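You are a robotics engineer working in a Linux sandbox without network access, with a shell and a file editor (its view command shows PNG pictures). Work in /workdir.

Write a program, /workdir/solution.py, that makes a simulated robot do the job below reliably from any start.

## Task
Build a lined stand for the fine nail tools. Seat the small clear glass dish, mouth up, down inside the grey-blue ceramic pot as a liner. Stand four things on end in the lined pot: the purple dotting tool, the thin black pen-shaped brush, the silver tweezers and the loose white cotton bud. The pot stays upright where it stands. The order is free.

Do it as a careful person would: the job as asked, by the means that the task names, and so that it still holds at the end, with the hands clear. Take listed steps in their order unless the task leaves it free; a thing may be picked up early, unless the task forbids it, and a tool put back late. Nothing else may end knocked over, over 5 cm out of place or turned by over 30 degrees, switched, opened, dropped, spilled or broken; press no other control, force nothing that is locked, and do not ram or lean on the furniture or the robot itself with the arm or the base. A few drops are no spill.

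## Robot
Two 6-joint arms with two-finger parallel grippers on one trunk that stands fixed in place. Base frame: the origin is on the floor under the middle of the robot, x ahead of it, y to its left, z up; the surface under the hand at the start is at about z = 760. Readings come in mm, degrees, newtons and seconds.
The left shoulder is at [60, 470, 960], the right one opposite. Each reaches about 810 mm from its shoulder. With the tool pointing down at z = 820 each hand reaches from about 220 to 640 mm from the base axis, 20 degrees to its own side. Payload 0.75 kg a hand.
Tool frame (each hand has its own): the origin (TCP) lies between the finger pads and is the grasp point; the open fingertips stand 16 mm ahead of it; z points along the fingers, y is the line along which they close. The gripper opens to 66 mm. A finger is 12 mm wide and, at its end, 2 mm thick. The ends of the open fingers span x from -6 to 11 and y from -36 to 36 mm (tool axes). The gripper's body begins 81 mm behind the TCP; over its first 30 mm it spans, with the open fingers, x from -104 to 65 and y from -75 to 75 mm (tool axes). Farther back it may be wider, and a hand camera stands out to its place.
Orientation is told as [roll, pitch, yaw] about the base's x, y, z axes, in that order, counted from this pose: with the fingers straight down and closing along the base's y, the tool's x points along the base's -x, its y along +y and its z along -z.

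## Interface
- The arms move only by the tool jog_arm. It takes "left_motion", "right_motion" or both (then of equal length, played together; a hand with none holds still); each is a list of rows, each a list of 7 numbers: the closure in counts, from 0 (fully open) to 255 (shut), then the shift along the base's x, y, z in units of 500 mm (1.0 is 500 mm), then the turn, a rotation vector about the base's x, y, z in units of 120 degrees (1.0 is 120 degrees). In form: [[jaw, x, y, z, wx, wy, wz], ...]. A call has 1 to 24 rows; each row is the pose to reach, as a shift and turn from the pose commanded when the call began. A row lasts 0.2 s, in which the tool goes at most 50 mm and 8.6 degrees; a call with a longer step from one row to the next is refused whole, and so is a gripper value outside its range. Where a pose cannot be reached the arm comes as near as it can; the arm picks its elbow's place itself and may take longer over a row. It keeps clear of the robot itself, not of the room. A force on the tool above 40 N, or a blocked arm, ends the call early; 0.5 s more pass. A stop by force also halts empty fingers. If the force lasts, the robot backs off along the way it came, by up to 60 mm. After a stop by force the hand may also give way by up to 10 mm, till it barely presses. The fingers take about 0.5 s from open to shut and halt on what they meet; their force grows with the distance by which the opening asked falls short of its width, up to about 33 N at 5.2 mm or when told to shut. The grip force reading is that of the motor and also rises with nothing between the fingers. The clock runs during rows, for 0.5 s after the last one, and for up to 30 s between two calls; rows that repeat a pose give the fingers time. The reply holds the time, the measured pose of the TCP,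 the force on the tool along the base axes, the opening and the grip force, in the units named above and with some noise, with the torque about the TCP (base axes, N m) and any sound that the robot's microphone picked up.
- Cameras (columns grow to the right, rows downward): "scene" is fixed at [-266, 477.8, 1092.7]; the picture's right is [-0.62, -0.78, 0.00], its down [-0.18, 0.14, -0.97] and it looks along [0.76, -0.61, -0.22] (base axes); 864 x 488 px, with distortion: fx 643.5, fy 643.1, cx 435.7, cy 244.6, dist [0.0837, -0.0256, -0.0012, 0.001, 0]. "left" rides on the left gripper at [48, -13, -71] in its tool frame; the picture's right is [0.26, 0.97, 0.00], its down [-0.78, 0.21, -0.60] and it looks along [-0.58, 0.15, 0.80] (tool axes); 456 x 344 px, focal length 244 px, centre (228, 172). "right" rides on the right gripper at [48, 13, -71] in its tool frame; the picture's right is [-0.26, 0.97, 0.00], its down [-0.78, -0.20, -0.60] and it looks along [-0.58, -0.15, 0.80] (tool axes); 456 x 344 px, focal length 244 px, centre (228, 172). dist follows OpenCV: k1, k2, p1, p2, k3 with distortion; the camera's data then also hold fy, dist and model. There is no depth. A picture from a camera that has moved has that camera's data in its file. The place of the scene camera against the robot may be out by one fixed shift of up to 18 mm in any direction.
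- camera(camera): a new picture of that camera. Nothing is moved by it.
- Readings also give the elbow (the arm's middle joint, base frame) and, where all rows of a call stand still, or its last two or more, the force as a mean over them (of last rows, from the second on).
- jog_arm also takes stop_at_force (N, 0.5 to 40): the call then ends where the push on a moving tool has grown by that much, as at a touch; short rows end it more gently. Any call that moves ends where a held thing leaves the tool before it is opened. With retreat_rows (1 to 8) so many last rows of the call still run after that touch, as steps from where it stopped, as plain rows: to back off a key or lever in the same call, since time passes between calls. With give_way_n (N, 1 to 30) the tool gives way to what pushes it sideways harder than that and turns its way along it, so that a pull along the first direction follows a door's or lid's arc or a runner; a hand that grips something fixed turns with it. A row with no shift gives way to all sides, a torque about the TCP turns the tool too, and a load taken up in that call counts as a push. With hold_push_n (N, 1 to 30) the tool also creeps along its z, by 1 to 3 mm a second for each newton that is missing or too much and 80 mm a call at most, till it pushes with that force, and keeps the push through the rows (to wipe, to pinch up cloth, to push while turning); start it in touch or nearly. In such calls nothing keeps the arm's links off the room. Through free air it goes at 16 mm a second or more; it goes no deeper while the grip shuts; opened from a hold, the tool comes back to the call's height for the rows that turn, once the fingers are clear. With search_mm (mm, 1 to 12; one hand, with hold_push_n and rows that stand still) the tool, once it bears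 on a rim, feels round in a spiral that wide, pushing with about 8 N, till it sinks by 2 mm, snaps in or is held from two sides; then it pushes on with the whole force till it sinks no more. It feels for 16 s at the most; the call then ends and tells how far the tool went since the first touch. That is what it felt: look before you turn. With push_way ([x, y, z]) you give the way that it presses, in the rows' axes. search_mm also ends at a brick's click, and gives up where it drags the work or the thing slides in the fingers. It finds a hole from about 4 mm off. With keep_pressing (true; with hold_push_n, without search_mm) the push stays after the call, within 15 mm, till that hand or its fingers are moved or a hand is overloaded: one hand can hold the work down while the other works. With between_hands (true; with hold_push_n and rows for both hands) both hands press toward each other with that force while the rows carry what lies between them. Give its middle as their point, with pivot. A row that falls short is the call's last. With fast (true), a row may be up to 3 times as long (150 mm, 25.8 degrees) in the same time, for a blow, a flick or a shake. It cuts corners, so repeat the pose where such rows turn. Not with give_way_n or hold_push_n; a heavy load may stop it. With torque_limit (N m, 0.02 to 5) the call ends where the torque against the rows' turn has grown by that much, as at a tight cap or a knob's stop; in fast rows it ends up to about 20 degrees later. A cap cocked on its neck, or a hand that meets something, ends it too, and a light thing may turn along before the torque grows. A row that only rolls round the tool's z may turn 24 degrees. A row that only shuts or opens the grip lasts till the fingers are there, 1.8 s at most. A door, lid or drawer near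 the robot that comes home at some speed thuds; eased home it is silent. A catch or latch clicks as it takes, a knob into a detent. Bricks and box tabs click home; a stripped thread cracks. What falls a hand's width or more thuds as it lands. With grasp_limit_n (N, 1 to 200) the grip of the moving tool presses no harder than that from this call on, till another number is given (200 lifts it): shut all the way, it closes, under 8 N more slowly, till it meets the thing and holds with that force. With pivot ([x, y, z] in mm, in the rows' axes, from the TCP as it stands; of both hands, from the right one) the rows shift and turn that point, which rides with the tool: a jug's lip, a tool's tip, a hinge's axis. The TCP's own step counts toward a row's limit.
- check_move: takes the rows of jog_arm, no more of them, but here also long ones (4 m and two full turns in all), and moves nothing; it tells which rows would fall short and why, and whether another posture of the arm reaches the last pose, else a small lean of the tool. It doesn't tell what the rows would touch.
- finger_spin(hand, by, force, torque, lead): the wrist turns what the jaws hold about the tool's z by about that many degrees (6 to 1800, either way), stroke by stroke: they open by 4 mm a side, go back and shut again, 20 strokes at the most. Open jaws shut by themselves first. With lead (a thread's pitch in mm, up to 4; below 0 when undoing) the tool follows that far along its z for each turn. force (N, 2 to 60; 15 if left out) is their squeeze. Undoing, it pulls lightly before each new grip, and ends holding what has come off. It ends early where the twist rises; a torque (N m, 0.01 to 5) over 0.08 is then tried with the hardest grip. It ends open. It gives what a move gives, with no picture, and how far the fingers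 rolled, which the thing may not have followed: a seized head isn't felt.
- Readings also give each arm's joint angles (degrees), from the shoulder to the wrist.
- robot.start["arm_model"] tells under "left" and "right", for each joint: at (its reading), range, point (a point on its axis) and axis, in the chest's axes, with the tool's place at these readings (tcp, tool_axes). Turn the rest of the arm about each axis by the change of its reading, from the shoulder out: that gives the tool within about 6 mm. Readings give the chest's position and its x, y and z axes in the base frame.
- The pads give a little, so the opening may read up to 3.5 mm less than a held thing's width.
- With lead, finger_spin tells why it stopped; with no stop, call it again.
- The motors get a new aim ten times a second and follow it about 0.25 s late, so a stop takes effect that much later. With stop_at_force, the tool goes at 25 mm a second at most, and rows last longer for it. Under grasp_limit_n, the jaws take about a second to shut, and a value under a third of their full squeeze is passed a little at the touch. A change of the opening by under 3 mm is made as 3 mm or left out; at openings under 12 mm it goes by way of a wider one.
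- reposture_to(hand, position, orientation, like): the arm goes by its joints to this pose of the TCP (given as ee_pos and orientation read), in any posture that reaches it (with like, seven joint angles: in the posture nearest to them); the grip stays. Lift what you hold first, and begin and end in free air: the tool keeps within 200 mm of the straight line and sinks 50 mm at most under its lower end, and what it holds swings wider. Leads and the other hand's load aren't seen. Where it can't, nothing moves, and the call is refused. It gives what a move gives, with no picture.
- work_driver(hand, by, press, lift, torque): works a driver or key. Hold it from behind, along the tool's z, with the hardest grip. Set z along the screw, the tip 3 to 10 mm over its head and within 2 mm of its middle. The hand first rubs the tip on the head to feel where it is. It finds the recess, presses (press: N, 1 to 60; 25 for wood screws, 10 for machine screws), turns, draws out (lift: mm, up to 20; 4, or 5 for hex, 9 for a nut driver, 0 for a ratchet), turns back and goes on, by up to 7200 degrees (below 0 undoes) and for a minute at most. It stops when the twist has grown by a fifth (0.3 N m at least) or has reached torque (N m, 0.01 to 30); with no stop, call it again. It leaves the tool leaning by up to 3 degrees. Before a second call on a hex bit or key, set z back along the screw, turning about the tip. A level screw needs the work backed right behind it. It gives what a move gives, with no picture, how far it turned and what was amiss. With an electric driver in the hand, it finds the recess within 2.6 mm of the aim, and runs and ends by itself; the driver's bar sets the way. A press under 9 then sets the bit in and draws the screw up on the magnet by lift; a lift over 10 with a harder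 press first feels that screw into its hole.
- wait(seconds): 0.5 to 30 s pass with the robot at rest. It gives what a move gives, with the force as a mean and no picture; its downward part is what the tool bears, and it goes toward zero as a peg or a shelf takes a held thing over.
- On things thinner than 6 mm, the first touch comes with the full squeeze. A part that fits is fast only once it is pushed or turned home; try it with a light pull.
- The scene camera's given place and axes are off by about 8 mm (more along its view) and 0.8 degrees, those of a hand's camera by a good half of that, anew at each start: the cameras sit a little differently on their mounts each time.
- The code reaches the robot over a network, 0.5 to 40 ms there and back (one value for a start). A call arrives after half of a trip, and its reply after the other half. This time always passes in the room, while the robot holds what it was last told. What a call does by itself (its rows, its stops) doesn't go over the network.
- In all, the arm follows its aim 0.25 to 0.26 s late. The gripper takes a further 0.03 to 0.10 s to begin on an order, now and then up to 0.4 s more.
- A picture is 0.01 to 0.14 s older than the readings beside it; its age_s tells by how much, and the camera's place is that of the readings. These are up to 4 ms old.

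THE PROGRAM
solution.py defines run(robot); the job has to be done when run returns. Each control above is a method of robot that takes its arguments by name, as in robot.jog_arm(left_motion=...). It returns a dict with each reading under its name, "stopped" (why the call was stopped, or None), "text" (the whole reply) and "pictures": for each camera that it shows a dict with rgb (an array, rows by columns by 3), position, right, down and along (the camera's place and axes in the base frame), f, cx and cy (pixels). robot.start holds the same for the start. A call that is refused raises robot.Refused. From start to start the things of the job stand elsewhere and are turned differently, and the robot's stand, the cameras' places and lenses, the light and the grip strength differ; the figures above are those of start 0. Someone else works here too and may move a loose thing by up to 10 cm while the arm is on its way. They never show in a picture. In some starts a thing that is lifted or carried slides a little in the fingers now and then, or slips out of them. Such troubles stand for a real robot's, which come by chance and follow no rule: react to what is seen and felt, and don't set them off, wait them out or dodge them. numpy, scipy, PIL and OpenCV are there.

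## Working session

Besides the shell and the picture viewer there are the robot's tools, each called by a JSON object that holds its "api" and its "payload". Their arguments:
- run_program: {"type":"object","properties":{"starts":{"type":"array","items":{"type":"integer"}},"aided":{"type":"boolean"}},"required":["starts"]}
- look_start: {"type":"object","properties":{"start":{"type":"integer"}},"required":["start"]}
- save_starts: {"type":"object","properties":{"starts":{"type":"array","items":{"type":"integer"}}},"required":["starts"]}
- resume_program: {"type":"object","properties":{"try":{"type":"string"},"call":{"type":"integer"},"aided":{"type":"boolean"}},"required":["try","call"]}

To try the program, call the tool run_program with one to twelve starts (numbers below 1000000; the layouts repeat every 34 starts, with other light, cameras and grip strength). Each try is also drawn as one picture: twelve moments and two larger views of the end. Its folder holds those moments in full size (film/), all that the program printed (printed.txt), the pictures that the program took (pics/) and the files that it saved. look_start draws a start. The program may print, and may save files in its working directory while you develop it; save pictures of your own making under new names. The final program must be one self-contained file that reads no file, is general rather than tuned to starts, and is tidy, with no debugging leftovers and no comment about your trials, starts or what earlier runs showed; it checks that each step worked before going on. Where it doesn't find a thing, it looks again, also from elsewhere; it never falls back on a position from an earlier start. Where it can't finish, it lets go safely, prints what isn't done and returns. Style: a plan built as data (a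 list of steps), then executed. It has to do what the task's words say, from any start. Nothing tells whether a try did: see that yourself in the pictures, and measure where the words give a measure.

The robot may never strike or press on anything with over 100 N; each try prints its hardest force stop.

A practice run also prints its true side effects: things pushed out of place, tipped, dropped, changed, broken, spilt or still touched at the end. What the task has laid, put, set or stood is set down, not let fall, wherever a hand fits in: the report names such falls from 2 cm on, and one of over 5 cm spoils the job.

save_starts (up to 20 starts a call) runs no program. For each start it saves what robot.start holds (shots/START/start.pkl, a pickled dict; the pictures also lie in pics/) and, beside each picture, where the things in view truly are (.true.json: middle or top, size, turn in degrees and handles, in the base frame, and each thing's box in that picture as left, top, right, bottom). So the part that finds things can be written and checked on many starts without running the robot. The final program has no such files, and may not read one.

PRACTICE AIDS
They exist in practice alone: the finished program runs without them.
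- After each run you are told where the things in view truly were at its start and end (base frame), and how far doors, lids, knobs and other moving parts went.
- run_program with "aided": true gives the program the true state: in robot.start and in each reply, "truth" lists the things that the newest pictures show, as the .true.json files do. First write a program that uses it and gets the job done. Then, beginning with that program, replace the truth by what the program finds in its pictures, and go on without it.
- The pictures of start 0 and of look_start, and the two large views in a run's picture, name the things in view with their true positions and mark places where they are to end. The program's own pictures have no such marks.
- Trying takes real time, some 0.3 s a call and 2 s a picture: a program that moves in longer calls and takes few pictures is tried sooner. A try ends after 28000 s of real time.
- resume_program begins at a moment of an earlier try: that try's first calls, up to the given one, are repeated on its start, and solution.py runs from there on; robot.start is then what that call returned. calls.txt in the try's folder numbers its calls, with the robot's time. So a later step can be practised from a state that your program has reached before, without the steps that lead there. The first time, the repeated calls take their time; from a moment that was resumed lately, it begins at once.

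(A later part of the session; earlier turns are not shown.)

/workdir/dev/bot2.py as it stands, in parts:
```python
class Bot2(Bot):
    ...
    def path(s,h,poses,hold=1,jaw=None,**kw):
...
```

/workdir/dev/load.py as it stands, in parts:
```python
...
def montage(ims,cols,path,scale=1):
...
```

{"api": "run_program", "payload": {"starts": [61218,64619,68023,71425,74826,78227,81628,85029,88430,91831,95232,98604]}}

```text
start 61218: the program ran to its end; ended at 570 s after 322 calls; force stops 0; side effects: none; picture: runs/026_start61218/film.png
truly, at the start (base frame, mm): glass dish middle [437.0, -119.0, 774.0], turned 161.0 degrees; tool pot middle [464.0, 5.0, 795.0], turned 19.0 degrees; dotting tool middle [383.0, 157.0, 764.0], turned -90.0 degrees; clean-up brush middle [340.0, 167.0, 764.0], turned -90.0 degrees; decal tweezers middle [328.0, -55.0, 765.0], turned -5.0 degrees; cotton bud middle [340.0, 10.0, 762.0], turned 0.0 degrees; tweezers arm middle [323.0, -50.0, 764.0], turned to -0.0 degrees (shut 0.0, open 4.0); practice nail on the grey stand middle [533.0, 215.0, 778.0], turned -78.0 degrees; practice nail on the white stand middle [540.0, 270.0, 778.0], turned -95.0 degrees; practice nail on the black stand middle [600.0, 275.0, 778.0], turned -104.0 degrees; polish brush cap middle [641.0, 85.0, 770.0], turned 32.0 degrees; polish brush cap middle [555.0, -155.0, 798.0], turned -115.0 degrees; silver stamping polish middle [555.0, -65.0, 785.0], turned -80.0 degrees; penguin stamping plate middle [639.0, 112.0, 762.0], turned 126.0 degrees; flowered work mat middle [648.0, 100.0, 761.0], turned -90.0 degrees; jelly stamper head middle [670.0, 265.0, 813.0], slid to -0.0 (shut 0.0, open 4.0)
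truly, at the end (base frame, mm): tool pot middle [461.0, 7.0, 795.0], turned 19.0 degrees; dotting tool middle [475.0, 10.0, 833.0], turned -12.0 degrees; clean-up brush middle [484.0, 0.0, 833.0], turned 2.0 degrees; decal tweezers middle [482.0, 7.0, 824.0], turned -16.0 degrees; polish brush cap middle [570.0, -280.0, 798.0], turned -59.0 degrees; practice nail on the white stand middle [540.0, 270.0, 778.0], turned -95.0 degrees; polish brush cap middle [565.0, -215.0, 798.0], turned -101.0 degrees; gel polish bottle middle [570.0, -280.0, 783.0], turned -59.0 degrees; practice nail on the grey stand middle [533.0, 215.0, 778.0], turned -78.0 degrees; white stamping polish middle [565.0, -215.0, 783.0], turned -101.0 degrees; polish brush cap middle [555.0, -155.0, 798.0], turned -115.0 degrees; polish brush cap middle [635.0, -220.0, 798.0], turned -73.0 degrees; blue stamping polish middle [555.0, -155.0, 783.0], turned -115.0 degrees
truly, parts that move: tweezers arm turns from 0 (shut) to 4 (open) degrees: -0 at the start, -0 to 4.2 on the way, -0 at the end; jelly stamper head slides from 0 (shut) to 4 (open) mm: -0 at the start, -0 to -0 on the way, -0 at the end
Trouble: the glass dish is on the table, not in the pot
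Done: the lined pot holds all four things.

start 64619: the program ran to its end; ended at 486 s after 282 calls; force stops 0; side effects: none; picture: runs/026_start64619/film.png
truly, at the start (base frame, mm): glass dish middle [478.0, -191.0, 774.0], turned 121.0 degrees; tool pot middle [484.0, -18.0, 795.0], turned 34.0 degrees; dotting tool middle [433.0, 107.0, 764.0], turned -90.0 degrees; clean-up brush middle [390.0, 117.0, 764.0], turned -90.0 degrees; decal tweezers middle [376.0, -208.0, 765.0], turned -44.0 degrees; cotton bud middle [390.0, -40.0, 762.0], turned 0.0 degrees; tweezers arm middle [375.0, -200.0, 764.0], turned to -0.0 degrees (shut 0.0, open 4.0); polish brush cap middle [605.0, -205.0, 798.0], turned -115.0 degrees; polish brush cap middle [615.0, -265.0, 798.0], turned -101.0 degrees; blue stamping polish middle [605.0, -205.0, 783.0], turned -115.0 degrees; practice nail on the grey stand middle [583.0, 165.0, 778.0], turned -78.0 degrees; silver stamping polish middle [605.0, -115.0, 785.0], turned -80.0 degrees; polish brush cap middle [620.0, -330.0, 798.0], turned -59.0 degrees
truly, at the end (base frame, mm): tool pot middle [484.0, -18.0, 795.0], turned 34.0 degrees; dotting tool middle [498.0, -14.0, 834.0], turned -10.0 degrees; clean-up brush middle [498.0, -38.0, 832.0], turned 6.0 degrees; decal tweezers middle [502.0, -28.0, 821.0], turned -60.0 degrees; cotton bud middle [505.0, -18.0, 808.0], turned 93.0 degrees; polish brush cap middle [620.0, -330.0, 798.0], turned -59.0 degrees; polish brush cap middle [615.0, -265.0, 798.0], turned -101.0 degrees; gel polish bottle middle [620.0, -330.0, 783.0], turned -59.0 degrees; polish brush cap middle [605.0, -205.0, 798.0], turned -115.0 degrees; white stamping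 polish middle [615.0, -265.0, 783.0], turned -101.0 degrees
truly, parts that move: tweezers arm turns from 0 (shut) to 4 (open) degrees: -0 at the start, -0 to 4.2 on the way, -0 at the end; jelly stamper head slides from 0 (shut) to 4 (open) mm: -0 at the start, -0 to -0 on the way, -0 at the end; sticky roll turns from 0 (shut) to 360 (open) degrees: -0 at the start, -0 to -0 on the way, -0 at the end
The pair of tweezers is hard to see in the pot, but it is nowhere on the table.
Done: the lined pot holds all four things.

start 68023: the program ran to its end; ended at 434 s after 244 calls; force stops 0; side effects: none; picture: runs/026_start68023/film.png
truly, at the start (base frame, mm): glass dish middle [464.0, -49.0, 774.0], turned 106.0 degrees; tool pot middle [503.0, 53.0, 795.0], turned 103.0 degrees; dotting tool middle [433.0, 107.0, 764.0], turned -90.0 degrees; clean-up brush middle [390.0, 117.0, 764.0], turned -90.0 degrees; decal tweezers middle [534.0, -236.0, 765.0], turned -63.0 degrees; cotton bud middle [390.0, -40.0, 762.0], turned 0.0 degrees; tweezers arm middle [536.0, -228.0, 764.0], turned to -0.0 degrees (shut 0.0, open 4.0); polish brush cap middle [605.0, -205.0, 798.0], turned -115.0 degrees; polish brush cap middle [615.0, -265.0, 798.0], turned -101.0 degrees; blue stamping polish middle [605.0, -205.0, 783.0], turned -115.0 degrees; silver stamping polish middle [605.0, -115.0, 785.0], turned -80.0 degrees; polish brush cap middle [620.0, -330.0, 798.0], turned -59.0 degrees; white stamping polish middle [615.0, -265.0, 783.0], turned -101.0 degrees; practice nail on the grey stand middle [583.0, 165.0, 778.0], turned -78.0 degrees; polish brush cap middle [675.0, -210.0, 798.0], turned -87.0 degrees
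truly, at the end (base frame, mm): tool pot middle [503.0, 53.0, 795.0], turned 104.0 degrees; dotting tool middle [521.0, 66.0, 829.0], turned -16.0 degrees; clean-up brush middle [524.0, 45.0, 829.0], turned 10.0 degrees; decal tweezers middle [520.0, 54.0, 820.0], turned 22.0 degrees; polish brush cap middle [620.0, -330.0, 798.0], turned -59.0 degrees; polish brush cap middle [615.0, -265.0, 798.0], turned -101.0 degrees; practice nail on the yellow stand middle [605.0, 365.0, 777.0], turned -68.0 degrees; gel polish bottle middle [620.0, -330.0, 783.0], turned -59.0 degrees; practice nail on the pink stand middle [600.0, 305.0, 777.0], turned -86.0 degrees; polish brush cap middle [605.0, -205.0, 798.0], turned -115.0 degrees; white stamping polish middle [615.0, -265.0, 783.0], turned -101.0 degrees; practice nail on the white stand middle [590.0, 220.0, 778.0], turned -95.0 degrees; blue stamping polish middle [605.0, -205.0, 783.0], turned -115.0 degrees
truly, parts that move: tweezers arm turns from 0 (shut) to 4 (open) degrees: -0 at the start, -0 to 4.2 on the way, -0 at the end; jelly stamper head slides from 0 (shut) to 4 (open) mm: -0 at the start, -0 to -0 on the way, -0 at the end; sticky roll turns from 0 (shut) to 360 (open) degrees: -0 at the start, -0 to -0 on the way, -0 at the end
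Done: the lined pot holds all four things.

start 71425: the program ran to its end; ended at 499 s after 284 calls; force stops 0; side effects: none; picture: runs/026_start71425/film.png
truly, at the start (base frame, mm): glass dish middle [381.0, -3.0, 774.0], turned -44.0 degrees; tool pot middle [462.0, 109.0, 795.0], turned 110.0 degrees; dotting tool middle [383.0, 157.0, 764.0], turned -90.0 degrees; clean-up brush middle [340.0, 167.0, 764.0], turned -90.0 degrees; decal tweezers middle [367.0, -167.0, 765.0], turned -80.0 degrees; cotton bud middle [340.0, 10.0, 762.0], turned 0.0 degrees; tweezers arm middle [371.0, -159.0, 764.0], turned to -0.0 degrees (shut 0.0, open 4.0); polish brush cap middle [555.0, -155.0, 798.0], turned -115.0 degrees; practice nail on the grey stand middle [533.0, 215.0, 778.0], turned -78.0 degrees; polish brush cap middle [565.0, -215.0, 798.0], turned -101.0 degrees; blue stamping polish middle [555.0, -155.0, 783.0], turned -115.0 degrees; silver stamping polish middle [555.0, -65.0, 785.0], turned -80.0 degrees; practice nail on the white stand middle [540.0, 270.0, 778.0], turned -95.0 degrees; white stamping polish middle [565.0, -215.0, 783.0], turned -101.0 degrees; polish brush cap middle [570.0, -280.0, 798.0], turned -59.0 degrees; polish brush cap middle [625.0, -160.0, 798.0], turned -87.0 degrees
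truly, at the end (base frame, mm): tool pot middle [462.0, 109.0, 795.0], turned 110.0 degrees; dotting tool middle [478.0, 108.0, 830.0], turned 7.0 degrees; clean-up brush middle [484.0, 103.0, 829.0], turned 5.0 degrees; decal tweezers middle [481.0, 113.0, 822.0], turned 2.0 degrees; polish brush cap middle [570.0, -280.0, 798.0], turned -59.0 degrees; practice nail on the pink stand middle [550.0, 355.0, 777.0], turned -86.0 degrees; practice nail on the white stand middle [540.0, 270.0, 778.0], turned -95.0 degrees; polish brush cap middle [565.0, -215.0, 798.0], turned -101.0 degrees; gel polish bottle middle [570.0, -280.0, 783.0], turned -59.0 degrees; tweezers arm middle [476.0, 117.0, 817.0], turned to -0.0 degrees (shut 0.0, open 4.0); practice nail on the grey stand middle [533.0, 215.0, 778.0], turned -78.0 degrees; practice nail on the green stand middle [610.0, 355.0, 777.0], turned -77.0 degrees; white stamping polish middle [565.0, -215.0, 783.0], turned -101.0 degrees; polish brush cap middle [555.0, -155.0, 798.0], turned -115.0 degrees; practice nail on the black stand middle [600.0, 275.0, 778.0], turned -104.0 degrees; polish brush cap middle [635.0, -220.0, 798.0], turned -73.0 degrees
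truly, parts that move: tweezers arm turns from 0 (shut) to 4 (open) degrees: -0 at the start, -0 to 4.2 on the way, -0 at the end; jelly stamper head slides from 0 (shut) to 4 (open) mm: -0 at the start, -0 to -0 on the way, -0 at the end; sticky roll turns from 0 (shut) to 360 (open) degrees: -0 at the start, -0 to -0 on the way, -0 at the end
The cotton bud is hard to see in the pot, but it is nowhere on the table.
Done: the lined pot holds all four things.

start 74826: the program ran to its end; ended at 433 s after 249 calls; force stops 0; side effects: none; picture: runs/026_start74826/film.png
truly, at the start (base frame, mm): glass dish middle [443.0, -24.0, 774.0], turned 3.0 degrees; tool pot middle [451.0, 90.0, 795.0], turned -25.0 degrees; dotting tool middle [383.0, 57.0, 764.0], turned -90.0 degrees; clean-up brush middle [340.0, 67.0, 764.0], turned -90.0 degrees; decal tweezers middle [394.0, -179.0, 765.0], turned -35.0 degrees; cotton bud middle [340.0, -90.0, 762.0], turned 0.0 degrees; tweezers arm middle [391.0, -172.0, 764.0], turned to -0.0 degrees (shut 0.0, open 4.0); polish brush cap middle [555.0, -255.0, 798.0], turned -115.0 degrees; practice nail on the grey stand middle [533.0, 115.0, 778.0], turned -78.0 degrees; polish brush cap middle [565.0, -315.0, 798.0], turned -101.0 degrees; practice nail on the white stand middle [540.0, 170.0, 778.0], turned -95.0 degrees; silver stamping polish middle [555.0, -165.0, 785.0], turned -80.0 degrees; blue stamping polish middle [555.0, -255.0, 783.0], turned -115.0 degrees; polish brush cap middle [625.0, -260.0, 798.0], turned -87.0 degrees; practice nail on the pink stand middle [550.0, 255.0, 777.0], turned -86.0 degrees; polish brush cap middle [570.0, -380.0, 798.0], turned -59.0 degrees
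truly, at the end (base frame, mm): glass dish middle [450.0, 85.0, 780.0], turned 140.0 degrees; tool pot middle [451.0, 90.0, 795.0], turned -25.0 degrees; dotting tool middle [469.0, 87.0, 830.0], turned -3.0 degrees; clean-up brush middle [472.0, 80.0, 829.0], turned 39.0 degrees; decal tweezers middle [469.0, 93.0, 822.0], turned 2.0 degrees; cotton bud middle [469.0, 88.0, 808.0], turned -43.0 degrees; polish brush cap middle [570.0, -380.0, 798.0], turned -59.0 degrees; polish brush cap middle [565.0, -315.0, 798.0], turned -101.0 degrees; polish brush cap middle [555.0, -255.0, 798.0], turned -115.0 degrees; gel polish bottle middle [570.0, -380.0, 783.0], turned -59.0 degrees; white stamping polish middle [565.0, -315.0, 783.0], turned -101.0 degrees; practice nail on the yellow stand middle [555.0, 315.0, 777.0], turned -68.0 degrees; practice nail on the pink stand middle [550.0, 255.0, 777.0], turned -86.0 degrees; polish brush cap middle [635.0, -320.0, 798.0], turned -73.0 degrees; polish brush cap middle [625.0, -260.0, 798.0], turned -87.0 degrees; tweezers arm middle [465.0, 98.0, 817.0], turned to -0.0 degrees (shut 0.0, open 4.0)
truly, parts that move: tweezers arm turns from 0 (shut) to 4 (open) degrees: -0 at the start, -0 to 4.2 on the way, -0 at the end; jelly stamper head slides from 0 (shut) to 4 (open) mm: -0 at the start, -0 to -0 on the way, -0 at the end; sticky roll turns from 0 (shut) to 360 (open) degrees: -0 at the start, -0 to -0 on the way, -0 at the end
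Done: the lined pot holds all four things.

start 78227: the program ran to its end; ended at 541 s after 306 calls; force stops 0; side effects: none; picture: runs/026_start78227/film.png
truly, at the start (base frame, mm): glass dish middle [462.0, -174.0, 774.0], turned 130.0 degrees; tool pot middle [514.0, 60.0, 795.0], turned -78.0 degrees; dotting tool middle [433.0, 107.0, 764.0], turned -90.0 degrees; clean-up brush middle [390.0, 117.0, 764.0], turned -90.0 degrees; decal tweezers middle [338.0, -142.0, 765.0], turned 146.0 degrees; cotton bud middle [390.0, -40.0, 762.0], turned 0.0 degrees; tweezers arm middle [340.0, -149.0, 764.0], turned to -0.0 degrees (shut 0.0, open 4.0); practice nail on the grey stand middle [583.0, 165.0, 778.0], turned -78.0 degrees; practice nail on the white stand middle [590.0, 220.0, 778.0], turned -95.0 degrees; practice nail on the pink stand middle [600.0, 305.0, 777.0], turned -86.0 degrees; polish brush cap middle [605.0, -205.0, 798.0], turned -115.0 degrees; practice nail on the black stand middle [650.0, 225.0, 778.0], turned -104.0 degrees; polish brush cap middle [615.0, -265.0, 798.0], turned -101.0 degrees; polish brush cap middle [691.0, 35.0, 770.0], turned 32.0 degrees; silver stamping polish middle [605.0, -115.0, 785.0], turned -80.0 degrees; practice nail on the yellow stand middle [605.0, 365.0, 777.0], turned -68.0 degrees
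truly, at the end (base frame, mm): tool pot middle [514.0, 60.0, 795.0], turned -78.0 degrees; dotting tool middle [528.0, 59.0, 833.0], turned -15.0 degrees; clean-up brush middle [537.0, 56.0, 831.0], turned 0.0 degrees; polish brush cap middle [620.0, -330.0, 798.0], turned -59.0 degrees; polish brush cap middle [615.0, -265.0, 798.0], turned -101.0 degrees; practice nail on the yellow stand middle [605.0, 365.0, 777.0], turned -68.0 degrees; gel polish bottle middle [620.0, -330.0, 783.0], turned -59.0 degrees; practice nail on the pink stand middle [600.0, 305.0, 777.0], turned -86.0 degrees; polish brush cap middle [605.0, -205.0, 798.0], turned -115.0 degrees; white stamping polish middle [615.0, -265.0, 783.0], turned -101.0 degrees; practice nail on the white stand middle [590.0, 220.0, 778.0], turned -95.0 degrees; blue stamping polish middle [605.0, -205.0, 783.0], turned -115.0 degrees
truly, parts that move: tweezers arm turns from 0 (shut) to 4 (open) degrees: -0 at the start, -0 to 4.2 on the way, -0 at the end; jelly stamper head slides from 0 (shut) to 4 (open) mm: -0 at the start, -0 to -0 on the way, -0 at the end; sticky roll turns from 0 (shut) to 360 (open) degrees: -0 at the start, -0 to -0 on the way, -0 at the end; dispenser lid turns from 0 (shut) to 125 (open) degrees: 0 at the start, 0 to 0 on the way, 0 at the end
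The cotton bud is hard to see in the pot, but it is nowhere on the table.
Done: the lined pot holds all four things.

start 81628: the program ran to its end; ended at 507 s after 289 calls; force stops 0; side effects: none; picture: runs/026_start81628/film.png
truly, at the start (base frame, mm): glass dish middle [344.0, -88.0, 774.0], turned 120.0 degrees; tool pot middle [467.0, 112.0, 795.0], turned 80.0 degrees; dotting tool middle [383.0, 157.0, 764.0], turned -90.0 degrees; clean-up brush middle [340.0, 168.0, 764.0], turned -90.0 degrees; decal tweezers middle [484.0, -111.0, 765.0], turned 77.0 degrees; cotton bud middle [340.0, 10.0, 762.0], turned 0.0 degrees; practice nail on the grey stand middle [533.0, 215.0, 778.0], turned -78.0 degrees; practice nail on the white stand middle [540.0, 270.0, 778.0], turned -95.0 degrees; tweezers arm middle [477.0, -116.0, 764.0], turned to -0.0 degrees (shut 0.0, open 4.0); polish brush cap middle [555.0, -155.0, 798.0], turned -115.0 degrees; practice nail on the pink stand middle [550.0, 355.0, 777.0], turned -86.0 degrees; practice nail on the black stand middle [600.0, 275.0, 778.0], turned -104.0 degrees; polish brush cap middle [565.0, -215.0, 798.0], turned -101.0 degrees; jelly stamper head middle [670.0, 265.0, 813.0], slid to -0.0 (shut 0.0, open 4.0); blue stamping polish middle [555.0, -155.0, 783.0], turned -115.0 degrees; practice nail on the yellow stand middle [555.0, 415.0, 777.0], turned -68.0 degrees
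truly, at the end (base frame, mm): tool pot middle [467.0, 112.0, 795.0], turned 79.0 degrees; dotting tool middle [477.0, 118.0, 832.0], turned 5.0 degrees; clean-up brush middle [490.0, 113.0, 829.0], turned 6.0 degrees; decal tweezers middle [480.0, 122.0, 821.0], turned -147.0 degrees; polish brush cap middle [570.0, -280.0, 798.0], turned -59.0 degrees; practice nail on the yellow stand middle [555.0, 415.0, 777.0], turned -68.0 degrees; practice nail on the pink stand middle [550.0, 355.0, 777.0], turned -86.0 degrees; polish brush cap middle [565.0, -215.0, 798.0], turned -101.0 degrees; gel polish bottle middle [570.0, -280.0, 783.0], turned -59.0 degrees; practice nail on the white stand middle [540.0, 270.0, 778.0], turned -95.0 degrees; tweezers arm middle [486.0, 120.0, 826.0], turned to -0.0 degrees (shut 0.0, open 4.0); practice nail on the grey stand middle [533.0, 215.0, 778.0], turned -78.0 degrees; white stamping polish middle [565.0, -215.0, 783.0], turned -101.0 degrees; polish brush cap middle [555.0, -155.0, 798.0], turned -115.0 degrees; practice nail on the green stand middle [610.0, 355.0, 777.0], turned -77.0 degrees; practice nail on the purple stand middle [622.0, 418.0, 777.0], turned -98.0 degrees
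truly, parts that move: tweezers arm turns from 0 (shut) to 4 (open) degrees: -0 at the start, -0 to 4.2 on the way, -0 at the end; jelly stamper head slides from 0 (shut) to 4 (open) mm: -0 at the start, -0 to -0 on the way, -0 at the end
Done: the lined pot holds all four things.

start 85029: the program ran to its end; ended at 471 s after 267 calls; force stops 0; side effects: none; picture: runs/026_start85029/film.png
truly, at the start (base frame, mm): glass dish middle [423.0, -146.0, 774.0], turned 152.0 degrees; tool pot middle [486.0, 106.0, 795.0], turned 9.0 degrees; dotting tool middle [433.0, 107.0, 764.0], turned -90.0 degrees; clean-up brush middle [390.0, 118.0, 764.0], turned -90.0 degrees; decal tweezers middle [494.0, -153.0, 765.0], turned -93.0 degrees; cotton bud middle [390.0, -40.0, 762.0], turned 0.0 degrees; practice nail on the grey stand middle [583.0, 165.0, 778.0], turned -78.0 degrees; practice nail on the white stand middle [590.0, 220.0, 778.0], turned -95.0 degrees; practice nail on the pink stand middle [600.0, 305.0, 777.0], turned -86.0 degrees; practice nail on the black stand middle [650.0, 225.0, 778.0], turned -104.0 degrees; practice nail on the yellow stand middle [605.0, 365.0, 777.0], turned -68.0 degrees; tweezers arm middle [500.0, -147.0, 764.0], turned to -0.0 degrees (shut 0.0, open 4.0); practice nail on the green stand middle [660.0, 305.0, 777.0], turned -77.0 degrees; jelly stamper head middle [720.0, 215.0, 813.0], slid to -0.0 (shut 0.0, open 4.0); jelly stamper middle [720.0, 215.0, 784.0], turned -90.0 degrees; polish brush cap middle [691.0, 36.0, 770.0], turned 32.0 degrees
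truly, at the end (base frame, mm): glass dish middle [482.0, 103.0, 780.0], turned -37.0 degrees; tool pot middle [486.0, 106.0, 795.0], turned 8.0 degrees; dotting tool middle [502.0, 110.0, 829.0], turned -32.0 degrees; clean-up brush middle [506.0, 117.0, 830.0], turned 9.0 degrees; decal tweezers middle [501.0, 105.0, 822.0], turned -158.0 degrees; cotton bud middle [502.0, 99.0, 808.0], turned -59.0 degrees; polish brush cap middle [620.0, -330.0, 798.0], turned -59.0 degrees; polish brush cap middle [615.0, -265.0, 798.0], turned -101.0 degrees; gel polish bottle middle [620.0, -330.0, 783.0], turned -59.0 degrees; polish brush cap middle [605.0, -205.0, 798.0], turned -115.0 degrees; white stamping polish middle [615.0, -265.0, 783.0], turned -101.0 degrees; tweezers arm middle [508.0, 104.0, 825.0], turned to 0.2 degrees (shut 0.0, open 4.0); practice nail on the white stand middle [590.0, 220.0, 778.0], turned -95.0 degrees; blue stamping polish middle [605.0, -205.0, 783.0], turned -115.0 degrees
truly, parts that move: tweezers arm turns from 0 (shut) to 4 (open) degrees: -0 at the start, -0 to 4.2 on the way, 0.2 at the end; jelly stamper head slides from 0 (shut) to 4 (open) mm: -0 at the start, -0 to -0 on the way, -0 at the end; sticky roll turns from 0 (shut) to 360 (open) degrees: -0 at the start, -0 to -0 on the way, -0 at the end
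Done: the lined pot holds all four things.

start 88430: the program ran to its end; ended at 432 s after 249 calls; force stops 0; side effects: none; picture: runs/026_start88430/film.png
truly, at the start (base frame, mm): glass dish middle [477.0, 42.0, 774.0], turned -18.0 degrees; tool pot middle [498.0, 139.0, 795.0], turned -110.0 degrees; dotting tool middle [433.0, 207.0, 764.0], turned -90.0 degrees; clean-up brush middle [390.0, 217.0, 764.0], turned -90.0 degrees; decal tweezers middle [379.0, -132.0, 765.0], turned -98.0 degrees; cotton bud middle [390.0, 60.0, 762.0], turned 0.0 degrees; tweezers arm middle [384.0, -126.0, 764.0], turned to -0.0 degrees (shut 0.0, open 4.0); polish brush cap middle [605.0, -105.0, 798.0], turned -115.0 degrees; polish brush cap middle [615.0, -165.0, 798.0], turned -101.0 degrees; blue stamping polish middle [605.0, -105.0, 783.0], turned -115.0 degrees; silver stamping polish middle [605.0, -15.0, 785.0], turned -80.0 degrees; white stamping polish middle [615.0, -165.0, 783.0], turned -101.0 degrees; polish brush cap middle [620.0, -230.0, 798.0], turned -59.0 degrees; practice nail on the grey stand middle [583.0, 265.0, 778.0], turned -78.0 degrees; polish brush cap middle [675.0, -110.0, 798.0], turned -87.0 degrees; practice nail on the white stand middle [590.0, 320.0, 778.0], turned -95.0 degrees
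truly, at the end (base frame, mm): tool pot middle [498.0, 139.0, 795.0], turned -110.0 degrees; dotting tool middle [512.0, 133.0, 834.0], turned 33.0 degrees; clean-up brush middle [518.0, 128.0, 834.0], turned 34.0 degrees; decal tweezers middle [519.0, 135.0, 823.0], turned -23.0 degrees; practice nail on the pink stand middle [600.0, 405.0, 777.0], turned -86.0 degrees; practice nail on the white stand middle [590.0, 320.0, 778.0], turned -95.0 degrees; tweezers arm middle [514.0, 140.0, 819.0], turned to -0.0 degrees (shut 0.0, open 4.0); practice nail on the grey stand middle [583.0, 265.0, 778.0], turned -78.0 degrees; polish brush cap middle [620.0, -230.0, 798.0], turned -59.0 degrees; gel polish bottle middle [620.0, -230.0, 783.0], turned -59.0 degrees; practice nail on the black stand middle [650.0, 325.0, 778.0], turned -104.0 degrees; practice nail on the green stand middle [660.0, 405.0, 777.0], turned -77.0 degrees
truly, parts that move: tweezers arm turns from 0 (shut) to 4 (open) degrees: -0 at the start, -0 to 4.2 on the way, -0 at the end; jelly stamper head slides from 0 (shut) to 4 (open) mm: -0 at the start, -0 to -0 on the way, -0 at the end
Done: the lined pot holds all four things.

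start 91831: the program ran to its end; ended at 471 s after 263 calls; force stops 1, the hardest at 40 N; side effects: none; picture: runs/026_start91831/film.png
truly, at the start (base frame, mm): glass dish middle [413.0, -118.0, 774.0], turned -175.0 degrees; tool pot middle [415.0, 17.0, 795.0], turned 74.0 degrees; dotting tool middle [383.0, 157.0, 764.0], turned -90.0 degrees; clean-up brush middle [340.0, 168.0, 764.0], turned -90.0 degrees; decal tweezers middle [327.0, 23.0, 765.0], turned 91.0 degrees; cotton bud middle [340.0, 10.0, 762.0], turned 0.0 degrees; tweezers arm middle [323.0, 16.0, 764.0], turned to -0.0 degrees (shut 0.0, open 4.0); polish brush cap middle [555.0, -155.0, 798.0], turned -115.0 degrees; polish brush cap middle [565.0, -215.0, 798.0], turned -101.0 degrees; blue stamping polish middle [555.0, -155.0, 783.0], turned -115.0 degrees; silver stamping polish middle [555.0, -65.0, 785.0], turned -80.0 degrees; white stamping polish middle [565.0, -215.0, 783.0], turned -101.0 degrees; polish brush cap middle [570.0, -280.0, 798.0], turned -59.0 degrees; polish brush cap middle [625.0, -160.0, 798.0], turned -87.0 degrees; gel polish bottle middle [570.0, -280.0, 783.0], turned -59.0 degrees; polish brush cap middle [635.0, -220.0, 798.0], turned -73.0 degrees
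truly, at the end (base frame, mm): tool pot middle [415.0, 17.0, 795.0], turned 74.0 degrees; dotting tool middle [428.0, 21.0, 833.0], turned -15.0 degrees; clean-up brush middle [437.0, 15.0, 834.0], turned 61.0 degrees; decal tweezers middle [432.0, 23.0, 824.0], turned -10.0 degrees; polish brush cap middle [570.0, -280.0, 798.0], turned -59.0 degrees; polish brush cap middle [565.0, -215.0, 798.0], turned -101.0 degrees; gel polish bottle middle [570.0, -280.0, 783.0], turned -59.0 degrees; practice nail on the grey stand middle [533.0, 215.0, 778.0], turned -78.0 degrees; white stamping polish middle [565.0, -215.0, 783.0], turned -101.0 degrees; polish brush cap middle [555.0, -155.0, 798.0], turned -115.0 degrees; blue stamping polish middle [555.0, -155.0, 783.0], turned -115.0 degrees; polish brush cap middle [635.0, -220.0, 798.0], turned -73.0 degrees
truly, parts that move: tweezers arm turns from 0 (shut) to 4 (open) degrees: -0 at the start, -0 to 4.2 on the way, -0 at the end; jelly stamper head slides from 0 (shut) to 4 (open) mm: -0 at the start, -0 to -0 on the way, -0 at the end; sticky roll turns from 0 (shut) to 360 (open) degrees: -0 at the start, -0 to -0 on the way, -0 at the end
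Trouble: the left arm was stopped: stopped in row 1 (left hand): the force on the tool passed its limit at 40 N (the readings are from after the stop); the commanded pose is now the measured one
Done: the lined pot holds all four things.

start 95232: the program ran to its end; ended at 569 s after 326 calls; force stops 0; side effects: none; picture: runs/026_start95232/film.png
truly, at the start (base frame, mm): glass dish middle [439.0, -91.0, 774.0], turned -66.0 degrees; tool pot middle [514.0, 26.0, 795.0], turned 8.0 degrees; dotting tool middle [433.0, 107.0, 764.0], turned -90.0 degrees; clean-up brush middle [390.0, 117.0, 764.0], turned -90.0 degrees; decal tweezers middle [322.0, -125.0, 765.0], turned 77.0 degrees; cotton bud middle [390.0, -40.0, 762.0], turned 0.0 degrees; tweezers arm middle [316.0, -130.0, 764.0], turned to -0.0 degrees (shut 0.0, open 4.0); polish brush cap middle [605.0, -205.0, 798.0], turned -115.0 degrees; silver stamping polish middle [605.0, -115.0, 785.0], turned -80.0 degrees; polish brush cap middle [615.0, -265.0, 798.0], turned -101.0 degrees; blue stamping polish middle [605.0, -205.0, 783.0], turned -115.0 degrees; practice nail on the grey stand middle [583.0, 165.0, 778.0], turned -78.0 degrees; practice nail on the white stand middle [590.0, 220.0, 778.0], turned -95.0 degrees; white stamping polish middle [615.0, -265.0, 783.0], turned -101.0 degrees; polish brush cap middle [620.0, -330.0, 798.0], turned -59.0 degrees; polish brush cap middle [675.0, -210.0, 798.0], turned -87.0 degrees
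truly, at the end (base frame, mm): tool pot middle [514.0, 25.0, 795.0], turned 7.0 degrees; dotting tool middle [531.0, 24.0, 832.0], turned -43.0 degrees; clean-up brush middle [538.0, 18.0, 832.0], turned 2.0 degrees; decal tweezers middle [535.0, 29.0, 823.0], turned -22.0 degrees; polish brush cap middle [620.0, -330.0, 798.0], turned -59.0 degrees; polish brush cap middle [615.0, -265.0, 798.0], turned -101.0 degrees; gel polish bottle middle [620.0, -330.0, 783.0], turned -59.0 degrees; polish brush cap middle [605.0, -205.0, 798.0], turned -115.0 degrees; white stamping polish middle [615.0, -265.0, 783.0], turned -101.0 degrees; practice nail on the white stand middle [590.0, 220.0, 778.0], turned -95.0 degrees
truly, parts that move: tweezers arm turns from 0 (shut) to 4 (open) degrees: -0 at the start, -0 to 4.2 on the way, -0 at the end; jelly stamper head slides from 0 (shut) to 4 (open) mm: -0 at the start, -0 to -0 on the way, -0 at the end; sticky roll turns from 0 (shut) to 360 (open) degrees: -0 at the start, -0 to -0 on the way, -0 at the end
The cotton bud is hard to see in the pot, but it is nowhere on the table.
Done: the lined pot holds all four things.

start 98604: the program ran to its end; ended at 506 s after 294 calls; force stops 0; side effects: none; picture: runs/026_start98604/film.png
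truly, at the start (base frame, mm): glass dish middle [433.0, -162.0, 774.0], turned 62.0 degrees; tool pot middle [554.0, -11.0, 795.0], turned -150.0 degrees; dotting tool middle [483.0, 57.0, 764.0], turned -90.0 degrees; clean-up brush middle [440.0, 67.0, 764.0], turned -90.0 degrees; decal tweezers middle [339.0, -190.0, 765.0], turned -94.0 degrees; cotton bud middle [440.0, -90.0, 762.0], turned 0.0 degrees; tweezers arm middle [344.0, -184.0, 764.0], turned to -0.0 degrees (shut 0.0, open 4.0); polish brush cap middle [655.0, -255.0, 798.0], turned -115.0 degrees; polish brush cap middle [665.0, -315.0, 798.0], turned -101.0 degrees; blue stamping polish middle [655.0, -255.0, 783.0], turned -115.0 degrees; practice nail on the grey stand middle [633.0, 115.0, 778.0], turned -78.0 degrees; silver stamping polish middle [655.0, -165.0, 785.0], turned -80.0 degrees; polish brush cap middle [670.0, -380.0, 798.0], turned -59.0 degrees; white stamping polish middle [665.0, -315.0, 783.0], turned -101.0 degrees; practice nail on the white stand middle [640.0, 170.0, 778.0], turned -95.0 degrees; polish brush cap middle [725.0, -260.0, 798.0], turned -87.0 degrees
truly, at the end (base frame, mm): tool pot middle [554.0, -11.0, 795.0], turned -150.0 degrees; dotting tool middle [570.0, -14.0, 832.0], turned -21.0 degrees; clean-up brush middle [575.0, -20.0, 830.0], turned -18.0 degrees; decal tweezers middle [575.0, -10.0, 823.0], turned -32.0 degrees; cotton bud middle [558.0, -23.0, 805.0], turned 128.0 degrees; polish brush cap middle [670.0, -380.0, 798.0], turned -59.0 degrees; polish brush cap middle [665.0, -315.0, 798.0], turned -101.0 degrees; polish brush cap middle [655.0, -255.0, 798.0], turned -115.0 degrees
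truly, parts that move: tweezers arm turns from 0 (shut) to 4 (open) degrees: -0 at the start, -0 to 4.2 on the way, -0 at the end; jelly stamper head slides from 0 (shut) to 4 (open) mm: -0 at the start, -0 to -0 on the way, -0 at the end; sticky roll turns from 0 (shut) to 360 (open) degrees: -0 at the start, -0 to -0 on the way, -0 at the end
Done: the lined pot holds all four things.
```

```bash
cd /workdir; for s in 61218 91831; do r=runs/026_start$s;  echo $s $(ls $r/pics/*.png | sed 's/.*\///; s/.png//; s/_left/L/; s/_right/R/; s/_scene/S/' | tail -n +19 | tr '\n' ' '); awk 'NR>=62&&NR<=200{if($4=="camera")printf "C| "; else printf "%s:%.1f ", $1,$2-p} {p=$2}' $r/calls.txt; echo; done
cat > /tmp/m.py <<'E'
import sys,glob,cv2,numpy as np
sys.path.insert(0,'dev')
from load import montage
run=sys.argv[1]
fs=sorted(glob.glob(f'runs/{run}/pics/*.png'))
fs=[fs[int(k)] for k in sys.argv[2].split(',')]
ims=[]
for f in fs:
    im=cv2.imread(f)[...,::-1].copy(); cv2.putText(im,f.split('/')[-1],(4,14),0,0.5,(255,255,0),1); ims.append(im)
montage(ims,4,sys.argv[3],0.85)
E
python3 /tmp/m.py 026_start61218 21,22,23,24,25,26,27,28,39,40,41,42,43,44,45,46 /tmp/m.png
```

```text
61218 067R 072R 077R 081R 085R 096L 098R 115L 119L 122L 126L 129L 132L 136L 139L 146R 149R 153R 156R 159R 163R 172R 176R 187L 189R 205L 208L 216R 220R 235L 237L 239L 248L 255R 259R 271L 273L 275L 285L 293L 297L 311R 313R 315R 324R 331L 335L 348R 350R 352R 361R
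C| 63:26.4 64:0.7 C| 66:1.6 67:2.5 68:0.7 C| 70:1.3 71:1.2 72:1.1 73:1.3 74:1.4 75:4.0 76:3.5 77:0.7 C| 79:2.0 C| 81:1.7 82:1.2 83:1.2 84:1.2 85:1.3 86:1.3 87:1.6 88:1.1 89:3.5 90:4.6 91:1.1 92:4.2 93:0.8 C| 95:3.8 96:0.7 C| 98:5.9 99:0.7 C| 101:3.0 102:0.7 C| 104:2.6 105:0.7 C| 107:2.4 108:0.7 C| 110:3.8 111:0.7 C| 113:3.6 114:0.7 C| 116:4.6 117:1.1 118:1.4 119:3.1 120:0.7 C| 122:2.9 123:0.8 C| 125:2.5 126:0.8 C| 128:2.4 129:0.7 C| 131:3.8 132:0.7 C| 134:3.6 135:0.7 C| 137:15.7 138:2.7 139:4.8 140:4.6 141:1.5 142:0.7 C| 144:1.5 145:2.4 146:0.7 C| 148:1.4 149:1.1 150:1.1 151:1.4 152:1.3 153:4.6 154:4.3 155:3.6 156:0.7 C| 158:2.0 C| 160:1.7 161:1.1 162:1.2 163:1.1 164:1.4 165:1.3 166:1.8 167:1.6 168:3.5 169:4.7 170:2.9 171:4.2 172:0.7 C| 174:3.8 175:0.7 C| 177:6.3 178:1.1 179:4.6 180:1.3 181:1.5 182:0.8 C| 184:2.0 185:3.0 186:0.7 C| 188:1.6 189:1.1 190:1.2 191:0.7 192:0.7 193:1.4 194:1.3 195:4.6 196:4.5 197:3.2 198:4.0 199:0.7 C| 
91831 067R 072R 077R 081R 085R 096L 098R 116L 120L 128R 132R 146L 148L 150L 160L 169L 173L 188R 190R 192R 202R 210L 214L 229L 233L 247R 249R 251R 260R 267L 271L 284R 286R 288R 298R
C| 63:25.2 64:0.7 C| 66:1.6 67:2.6 68:0.7 C| 70:1.3 71:1.1 72:1.2 73:1.3 74:1.6 75:4.3 76:4.8 77:0.8 C| 79:2.0 C| 81:1.7 82:1.1 83:1.2 84:1.3 85:1.6 86:1.3 87:1.3 88:1.0 89:1.3 90:3.6 91:4.5 92:1.2 93:3.9 94:0.8 C| 96:4.6 97:0.8 C| 99:6.2 100:1.2 101:4.5 102:1.6 103:1.5 104:0.8 C| 106:1.8 107:2.9 108:0.8 C| 110:1.6 111:1.1 112:1.2 113:0.7 114:1.4 115:1.5 116:4.6 117:4.6 118:3.4 119:4.2 120:0.7 C| 122:1.1 C| 124:1.3 C| 126:1.0 127:1.6 128:1.7 129:1.8 130:1.1 131:1.3 132:2.2 133:1.5 C| 135:4.2 136:5.0 137:4.2 138:4.5 139:1.6 140:0.7 C| 142:1.8 143:3.1 144:0.8 C| 146:1.4 147:1.1 148:1.4 149:0.7 150:1.4 151:1.3 152:4.6 153:4.5 154:2.6 155:3.9 156:1.5 157:0.7 C| 159:1.0 C|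 161:1.4 C| 163:1.1 164:1.5 165:2.2 166:1.7 167:1.2 168:1.3 169:2.1 170:1.6 C| 172:3.9 173:5.0 174:4.5 175:2.2 176:1.9 177:0.8 C| 179:1.8 180:3.2 181:0.7 C| 183:1.5 184:1.2 185:1.3 186:0.8 187:0.7 188:0.8 189:1.2 190:4.5 191:1.8 192:4.9 193:1.2 194:2.0 195:0.7 C| 197:1.8 198:3.2 199:0.7 C| 
```

View /tmp/m.png

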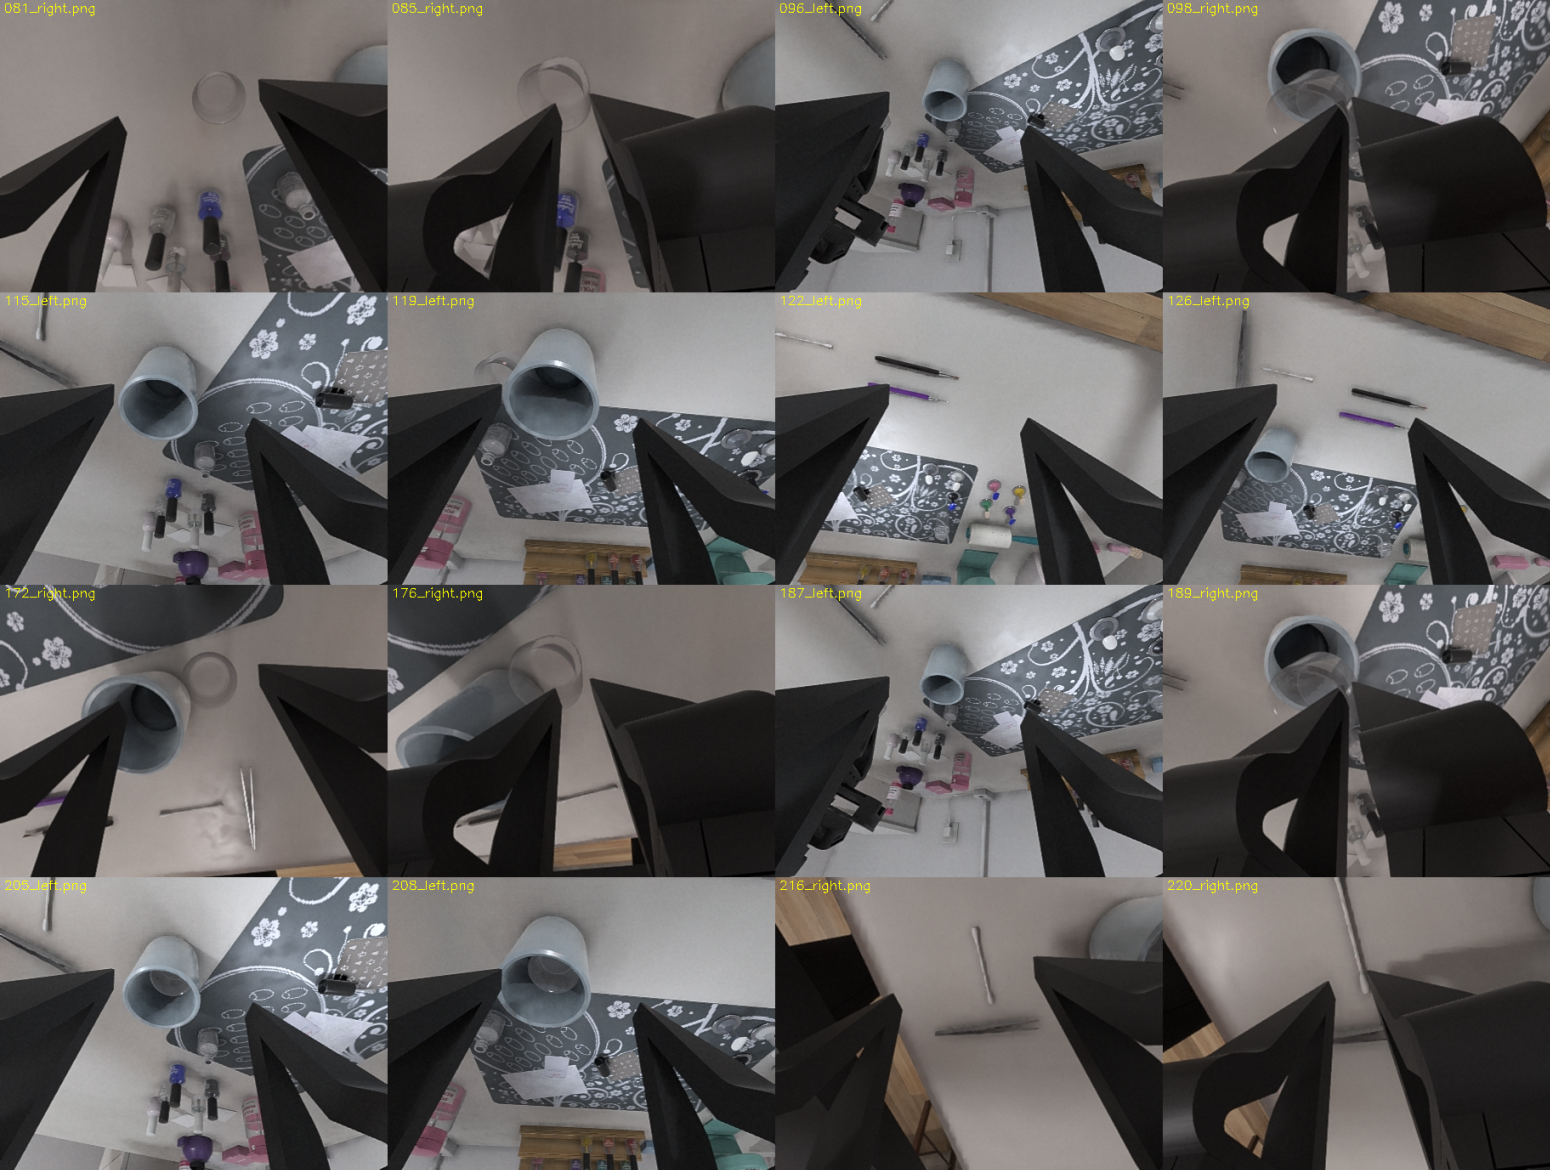

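```bash
cd /workdir; cat > /tmp/probe.py <<'E'
def run(robot):
    print("\n".join(l for l in robot.start["text"].splitlines() if l.startswith(("time", "right_ee", "right_ft", "right_grip", "left_ee", "left_ft", "left_grip", "left_joint", "stop", "sound", "heard")) or "thud" in l))
    for camera in ("right", "left", "scene"):
        reply = robot.camera(camera=camera)
        print(camera, [t for t in reply.get("truth", []) if "dish" in t["name"]])
E
cp /tmp/probe.py solution.py
```

```text
(no output)
```

{"api": "resume_program", "payload": {"try": "026_start61218", "call": 89, "aided": true}}

```text
start 61218: the program ran to its end; ended at 164 s after 3 calls; force stops 0; side effects: dappen dish is still touched; picture: runs/027_start61218/film.png
truly, at the start (base frame, mm): glass dish middle [437.0, -119.0, 774.0], turned 161.0 degrees; tool pot middle [464.0, 5.0, 795.0], turned 19.0 degrees; dotting tool middle [383.0, 157.0, 764.0], turned -90.0 degrees; clean-up brush middle [340.0, 167.0, 764.0], turned -90.0 degrees; decal tweezers middle [328.0, -55.0, 765.0], turned -5.0 degrees; cotton bud middle [340.0, 10.0, 762.0], turned 0.0 degrees; tweezers arm middle [323.0, -50.0, 764.0], turned to -0.0 degrees (shut 0.0, open 4.0); practice nail on the grey stand middle [533.0, 215.0, 778.0], turned -78.0 degrees; practice nail on the white stand middle [540.0, 270.0, 778.0], turned -95.0 degrees; practice nail on the black stand middle [600.0, 275.0, 778.0], turned -104.0 degrees; polish brush cap middle [641.0, 85.0, 770.0], turned 32.0 degrees; polish brush cap middle [555.0, -155.0, 798.0], turned -115.0 degrees; silver stamping polish middle [555.0, -65.0, 785.0], turned -80.0 degrees; penguin stamping plate middle [639.0, 112.0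, 762.0], turned 126.0 degrees; flowered work mat middle [648.0, 100.0, 761.0], turned -90.0 degrees; jelly stamper head middle [670.0, 265.0, 813.0], slid to -0.0 (shut 0.0, open 4.0)
truly, at the end (base frame, mm): glass dish middle [463.0, 5.0, 859.0], turned 125.0 degrees; tool pot middle [462.0, 4.0, 795.0], turned 20.0 degrees; dotting tool middle [383.0, 157.0, 764.0], turned -90.0 degrees; clean-up brush middle [340.0, 167.0, 764.0], turned -90.0 degrees; decal tweezers middle [328.0, -55.0, 765.0], turned -5.0 degrees; cotton bud middle [340.0, 10.0, 762.0], turned 0.0 degrees; silver stamping polish middle [555.0, -65.0, 785.0], turned -80.0 degrees; polish brush cap middle [555.0, -155.0, 798.0], turned -115.0 degrees; tweezers arm middle [323.0, -50.0, 764.0], turned to -0.0 degrees (shut 0.0, open 4.0); polish brush cap middle [641.0, 85.0, 770.0], turned 32.0 degrees; blue stamping polish middle [555.0, -155.0, 783.0], turned -115.0 degrees; scraper card middle [649.0, 11.0, 762.0], turned -93.0 degrees; penguin stamping plate middle [639.0, 112.0, 762.0], turned 126.0 degrees; flowered work mat middle [648.0, 100.0, 761.0], turned -90.0 degrees; polish brush cap middle [625.0, -160.0, 798.0], turned -87.0 degrees; practice nail on the grey stand middle [533.0, 215.0, 778.0], turned -78.0 degrees
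truly, parts that move: tweezers arm turns from 0 (shut) to 4 (open) degrees: -0 at the start, -0 to -0 on the way, -0 at the end; jelly stamper head slides from 0 (shut) to 4 (open) mm: -0 at the start, -0 to -0 on the way, -0 at the end; sticky roll turns from 0 (shut) to 360 (open) degrees: -0 at the start, -0 to -0 on the way, -0 at the end
time: 163.9
left_ee_pos: [377.6, 117.9, 992.0]
left_ft_force: [-3.6, 4.7, 1.1]
left_grip_width: 65.9
left_gripper_force: 0.1
left_joint angles: [47.8, 9.7, 0.0, 93.3, 0.3, 55.7, -1.0]
right_ee_pos: [472.9, 9.5, 885.0]
right_ft_force: [-1.3, -2.6, -8.7]
right_grip_width: 9.2
right_gripper_force: 0.5
right [{'name': 'glass dish', 'centre': [463.0, 4.0, 859.0], 'size': [42.0, 41.0, 28.0], 'yaw': 125.0, 'tilt': 27, 'foot_top_z': [834.0, 883.0]}]
left [{'name': 'glass dish', 'centre': [463.0, 5.0, 859.0], 'size': [42.0, 41.0, 28.0], 'yaw': 125.0, 'tilt': 27, 'foot_top_z': [834.0, 883.0]}]
scene [{'name': 'glass dish', 'centre': [463.0, 5.0, 859.0], 'size': [42.0, 41.0, 28.0], 'yaw': 125.0, 'tilt': 27, 'foot_top_z': [834.0, 883.0]}]
```

```bash
cd /workdir; cp /tmp/final_v1.py solution.py; ls runs/027*/pics | tail
```

```text
111_right.json
111_right.png
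112_left.json
112_left.png
113_scene.json
113_scene.png
```

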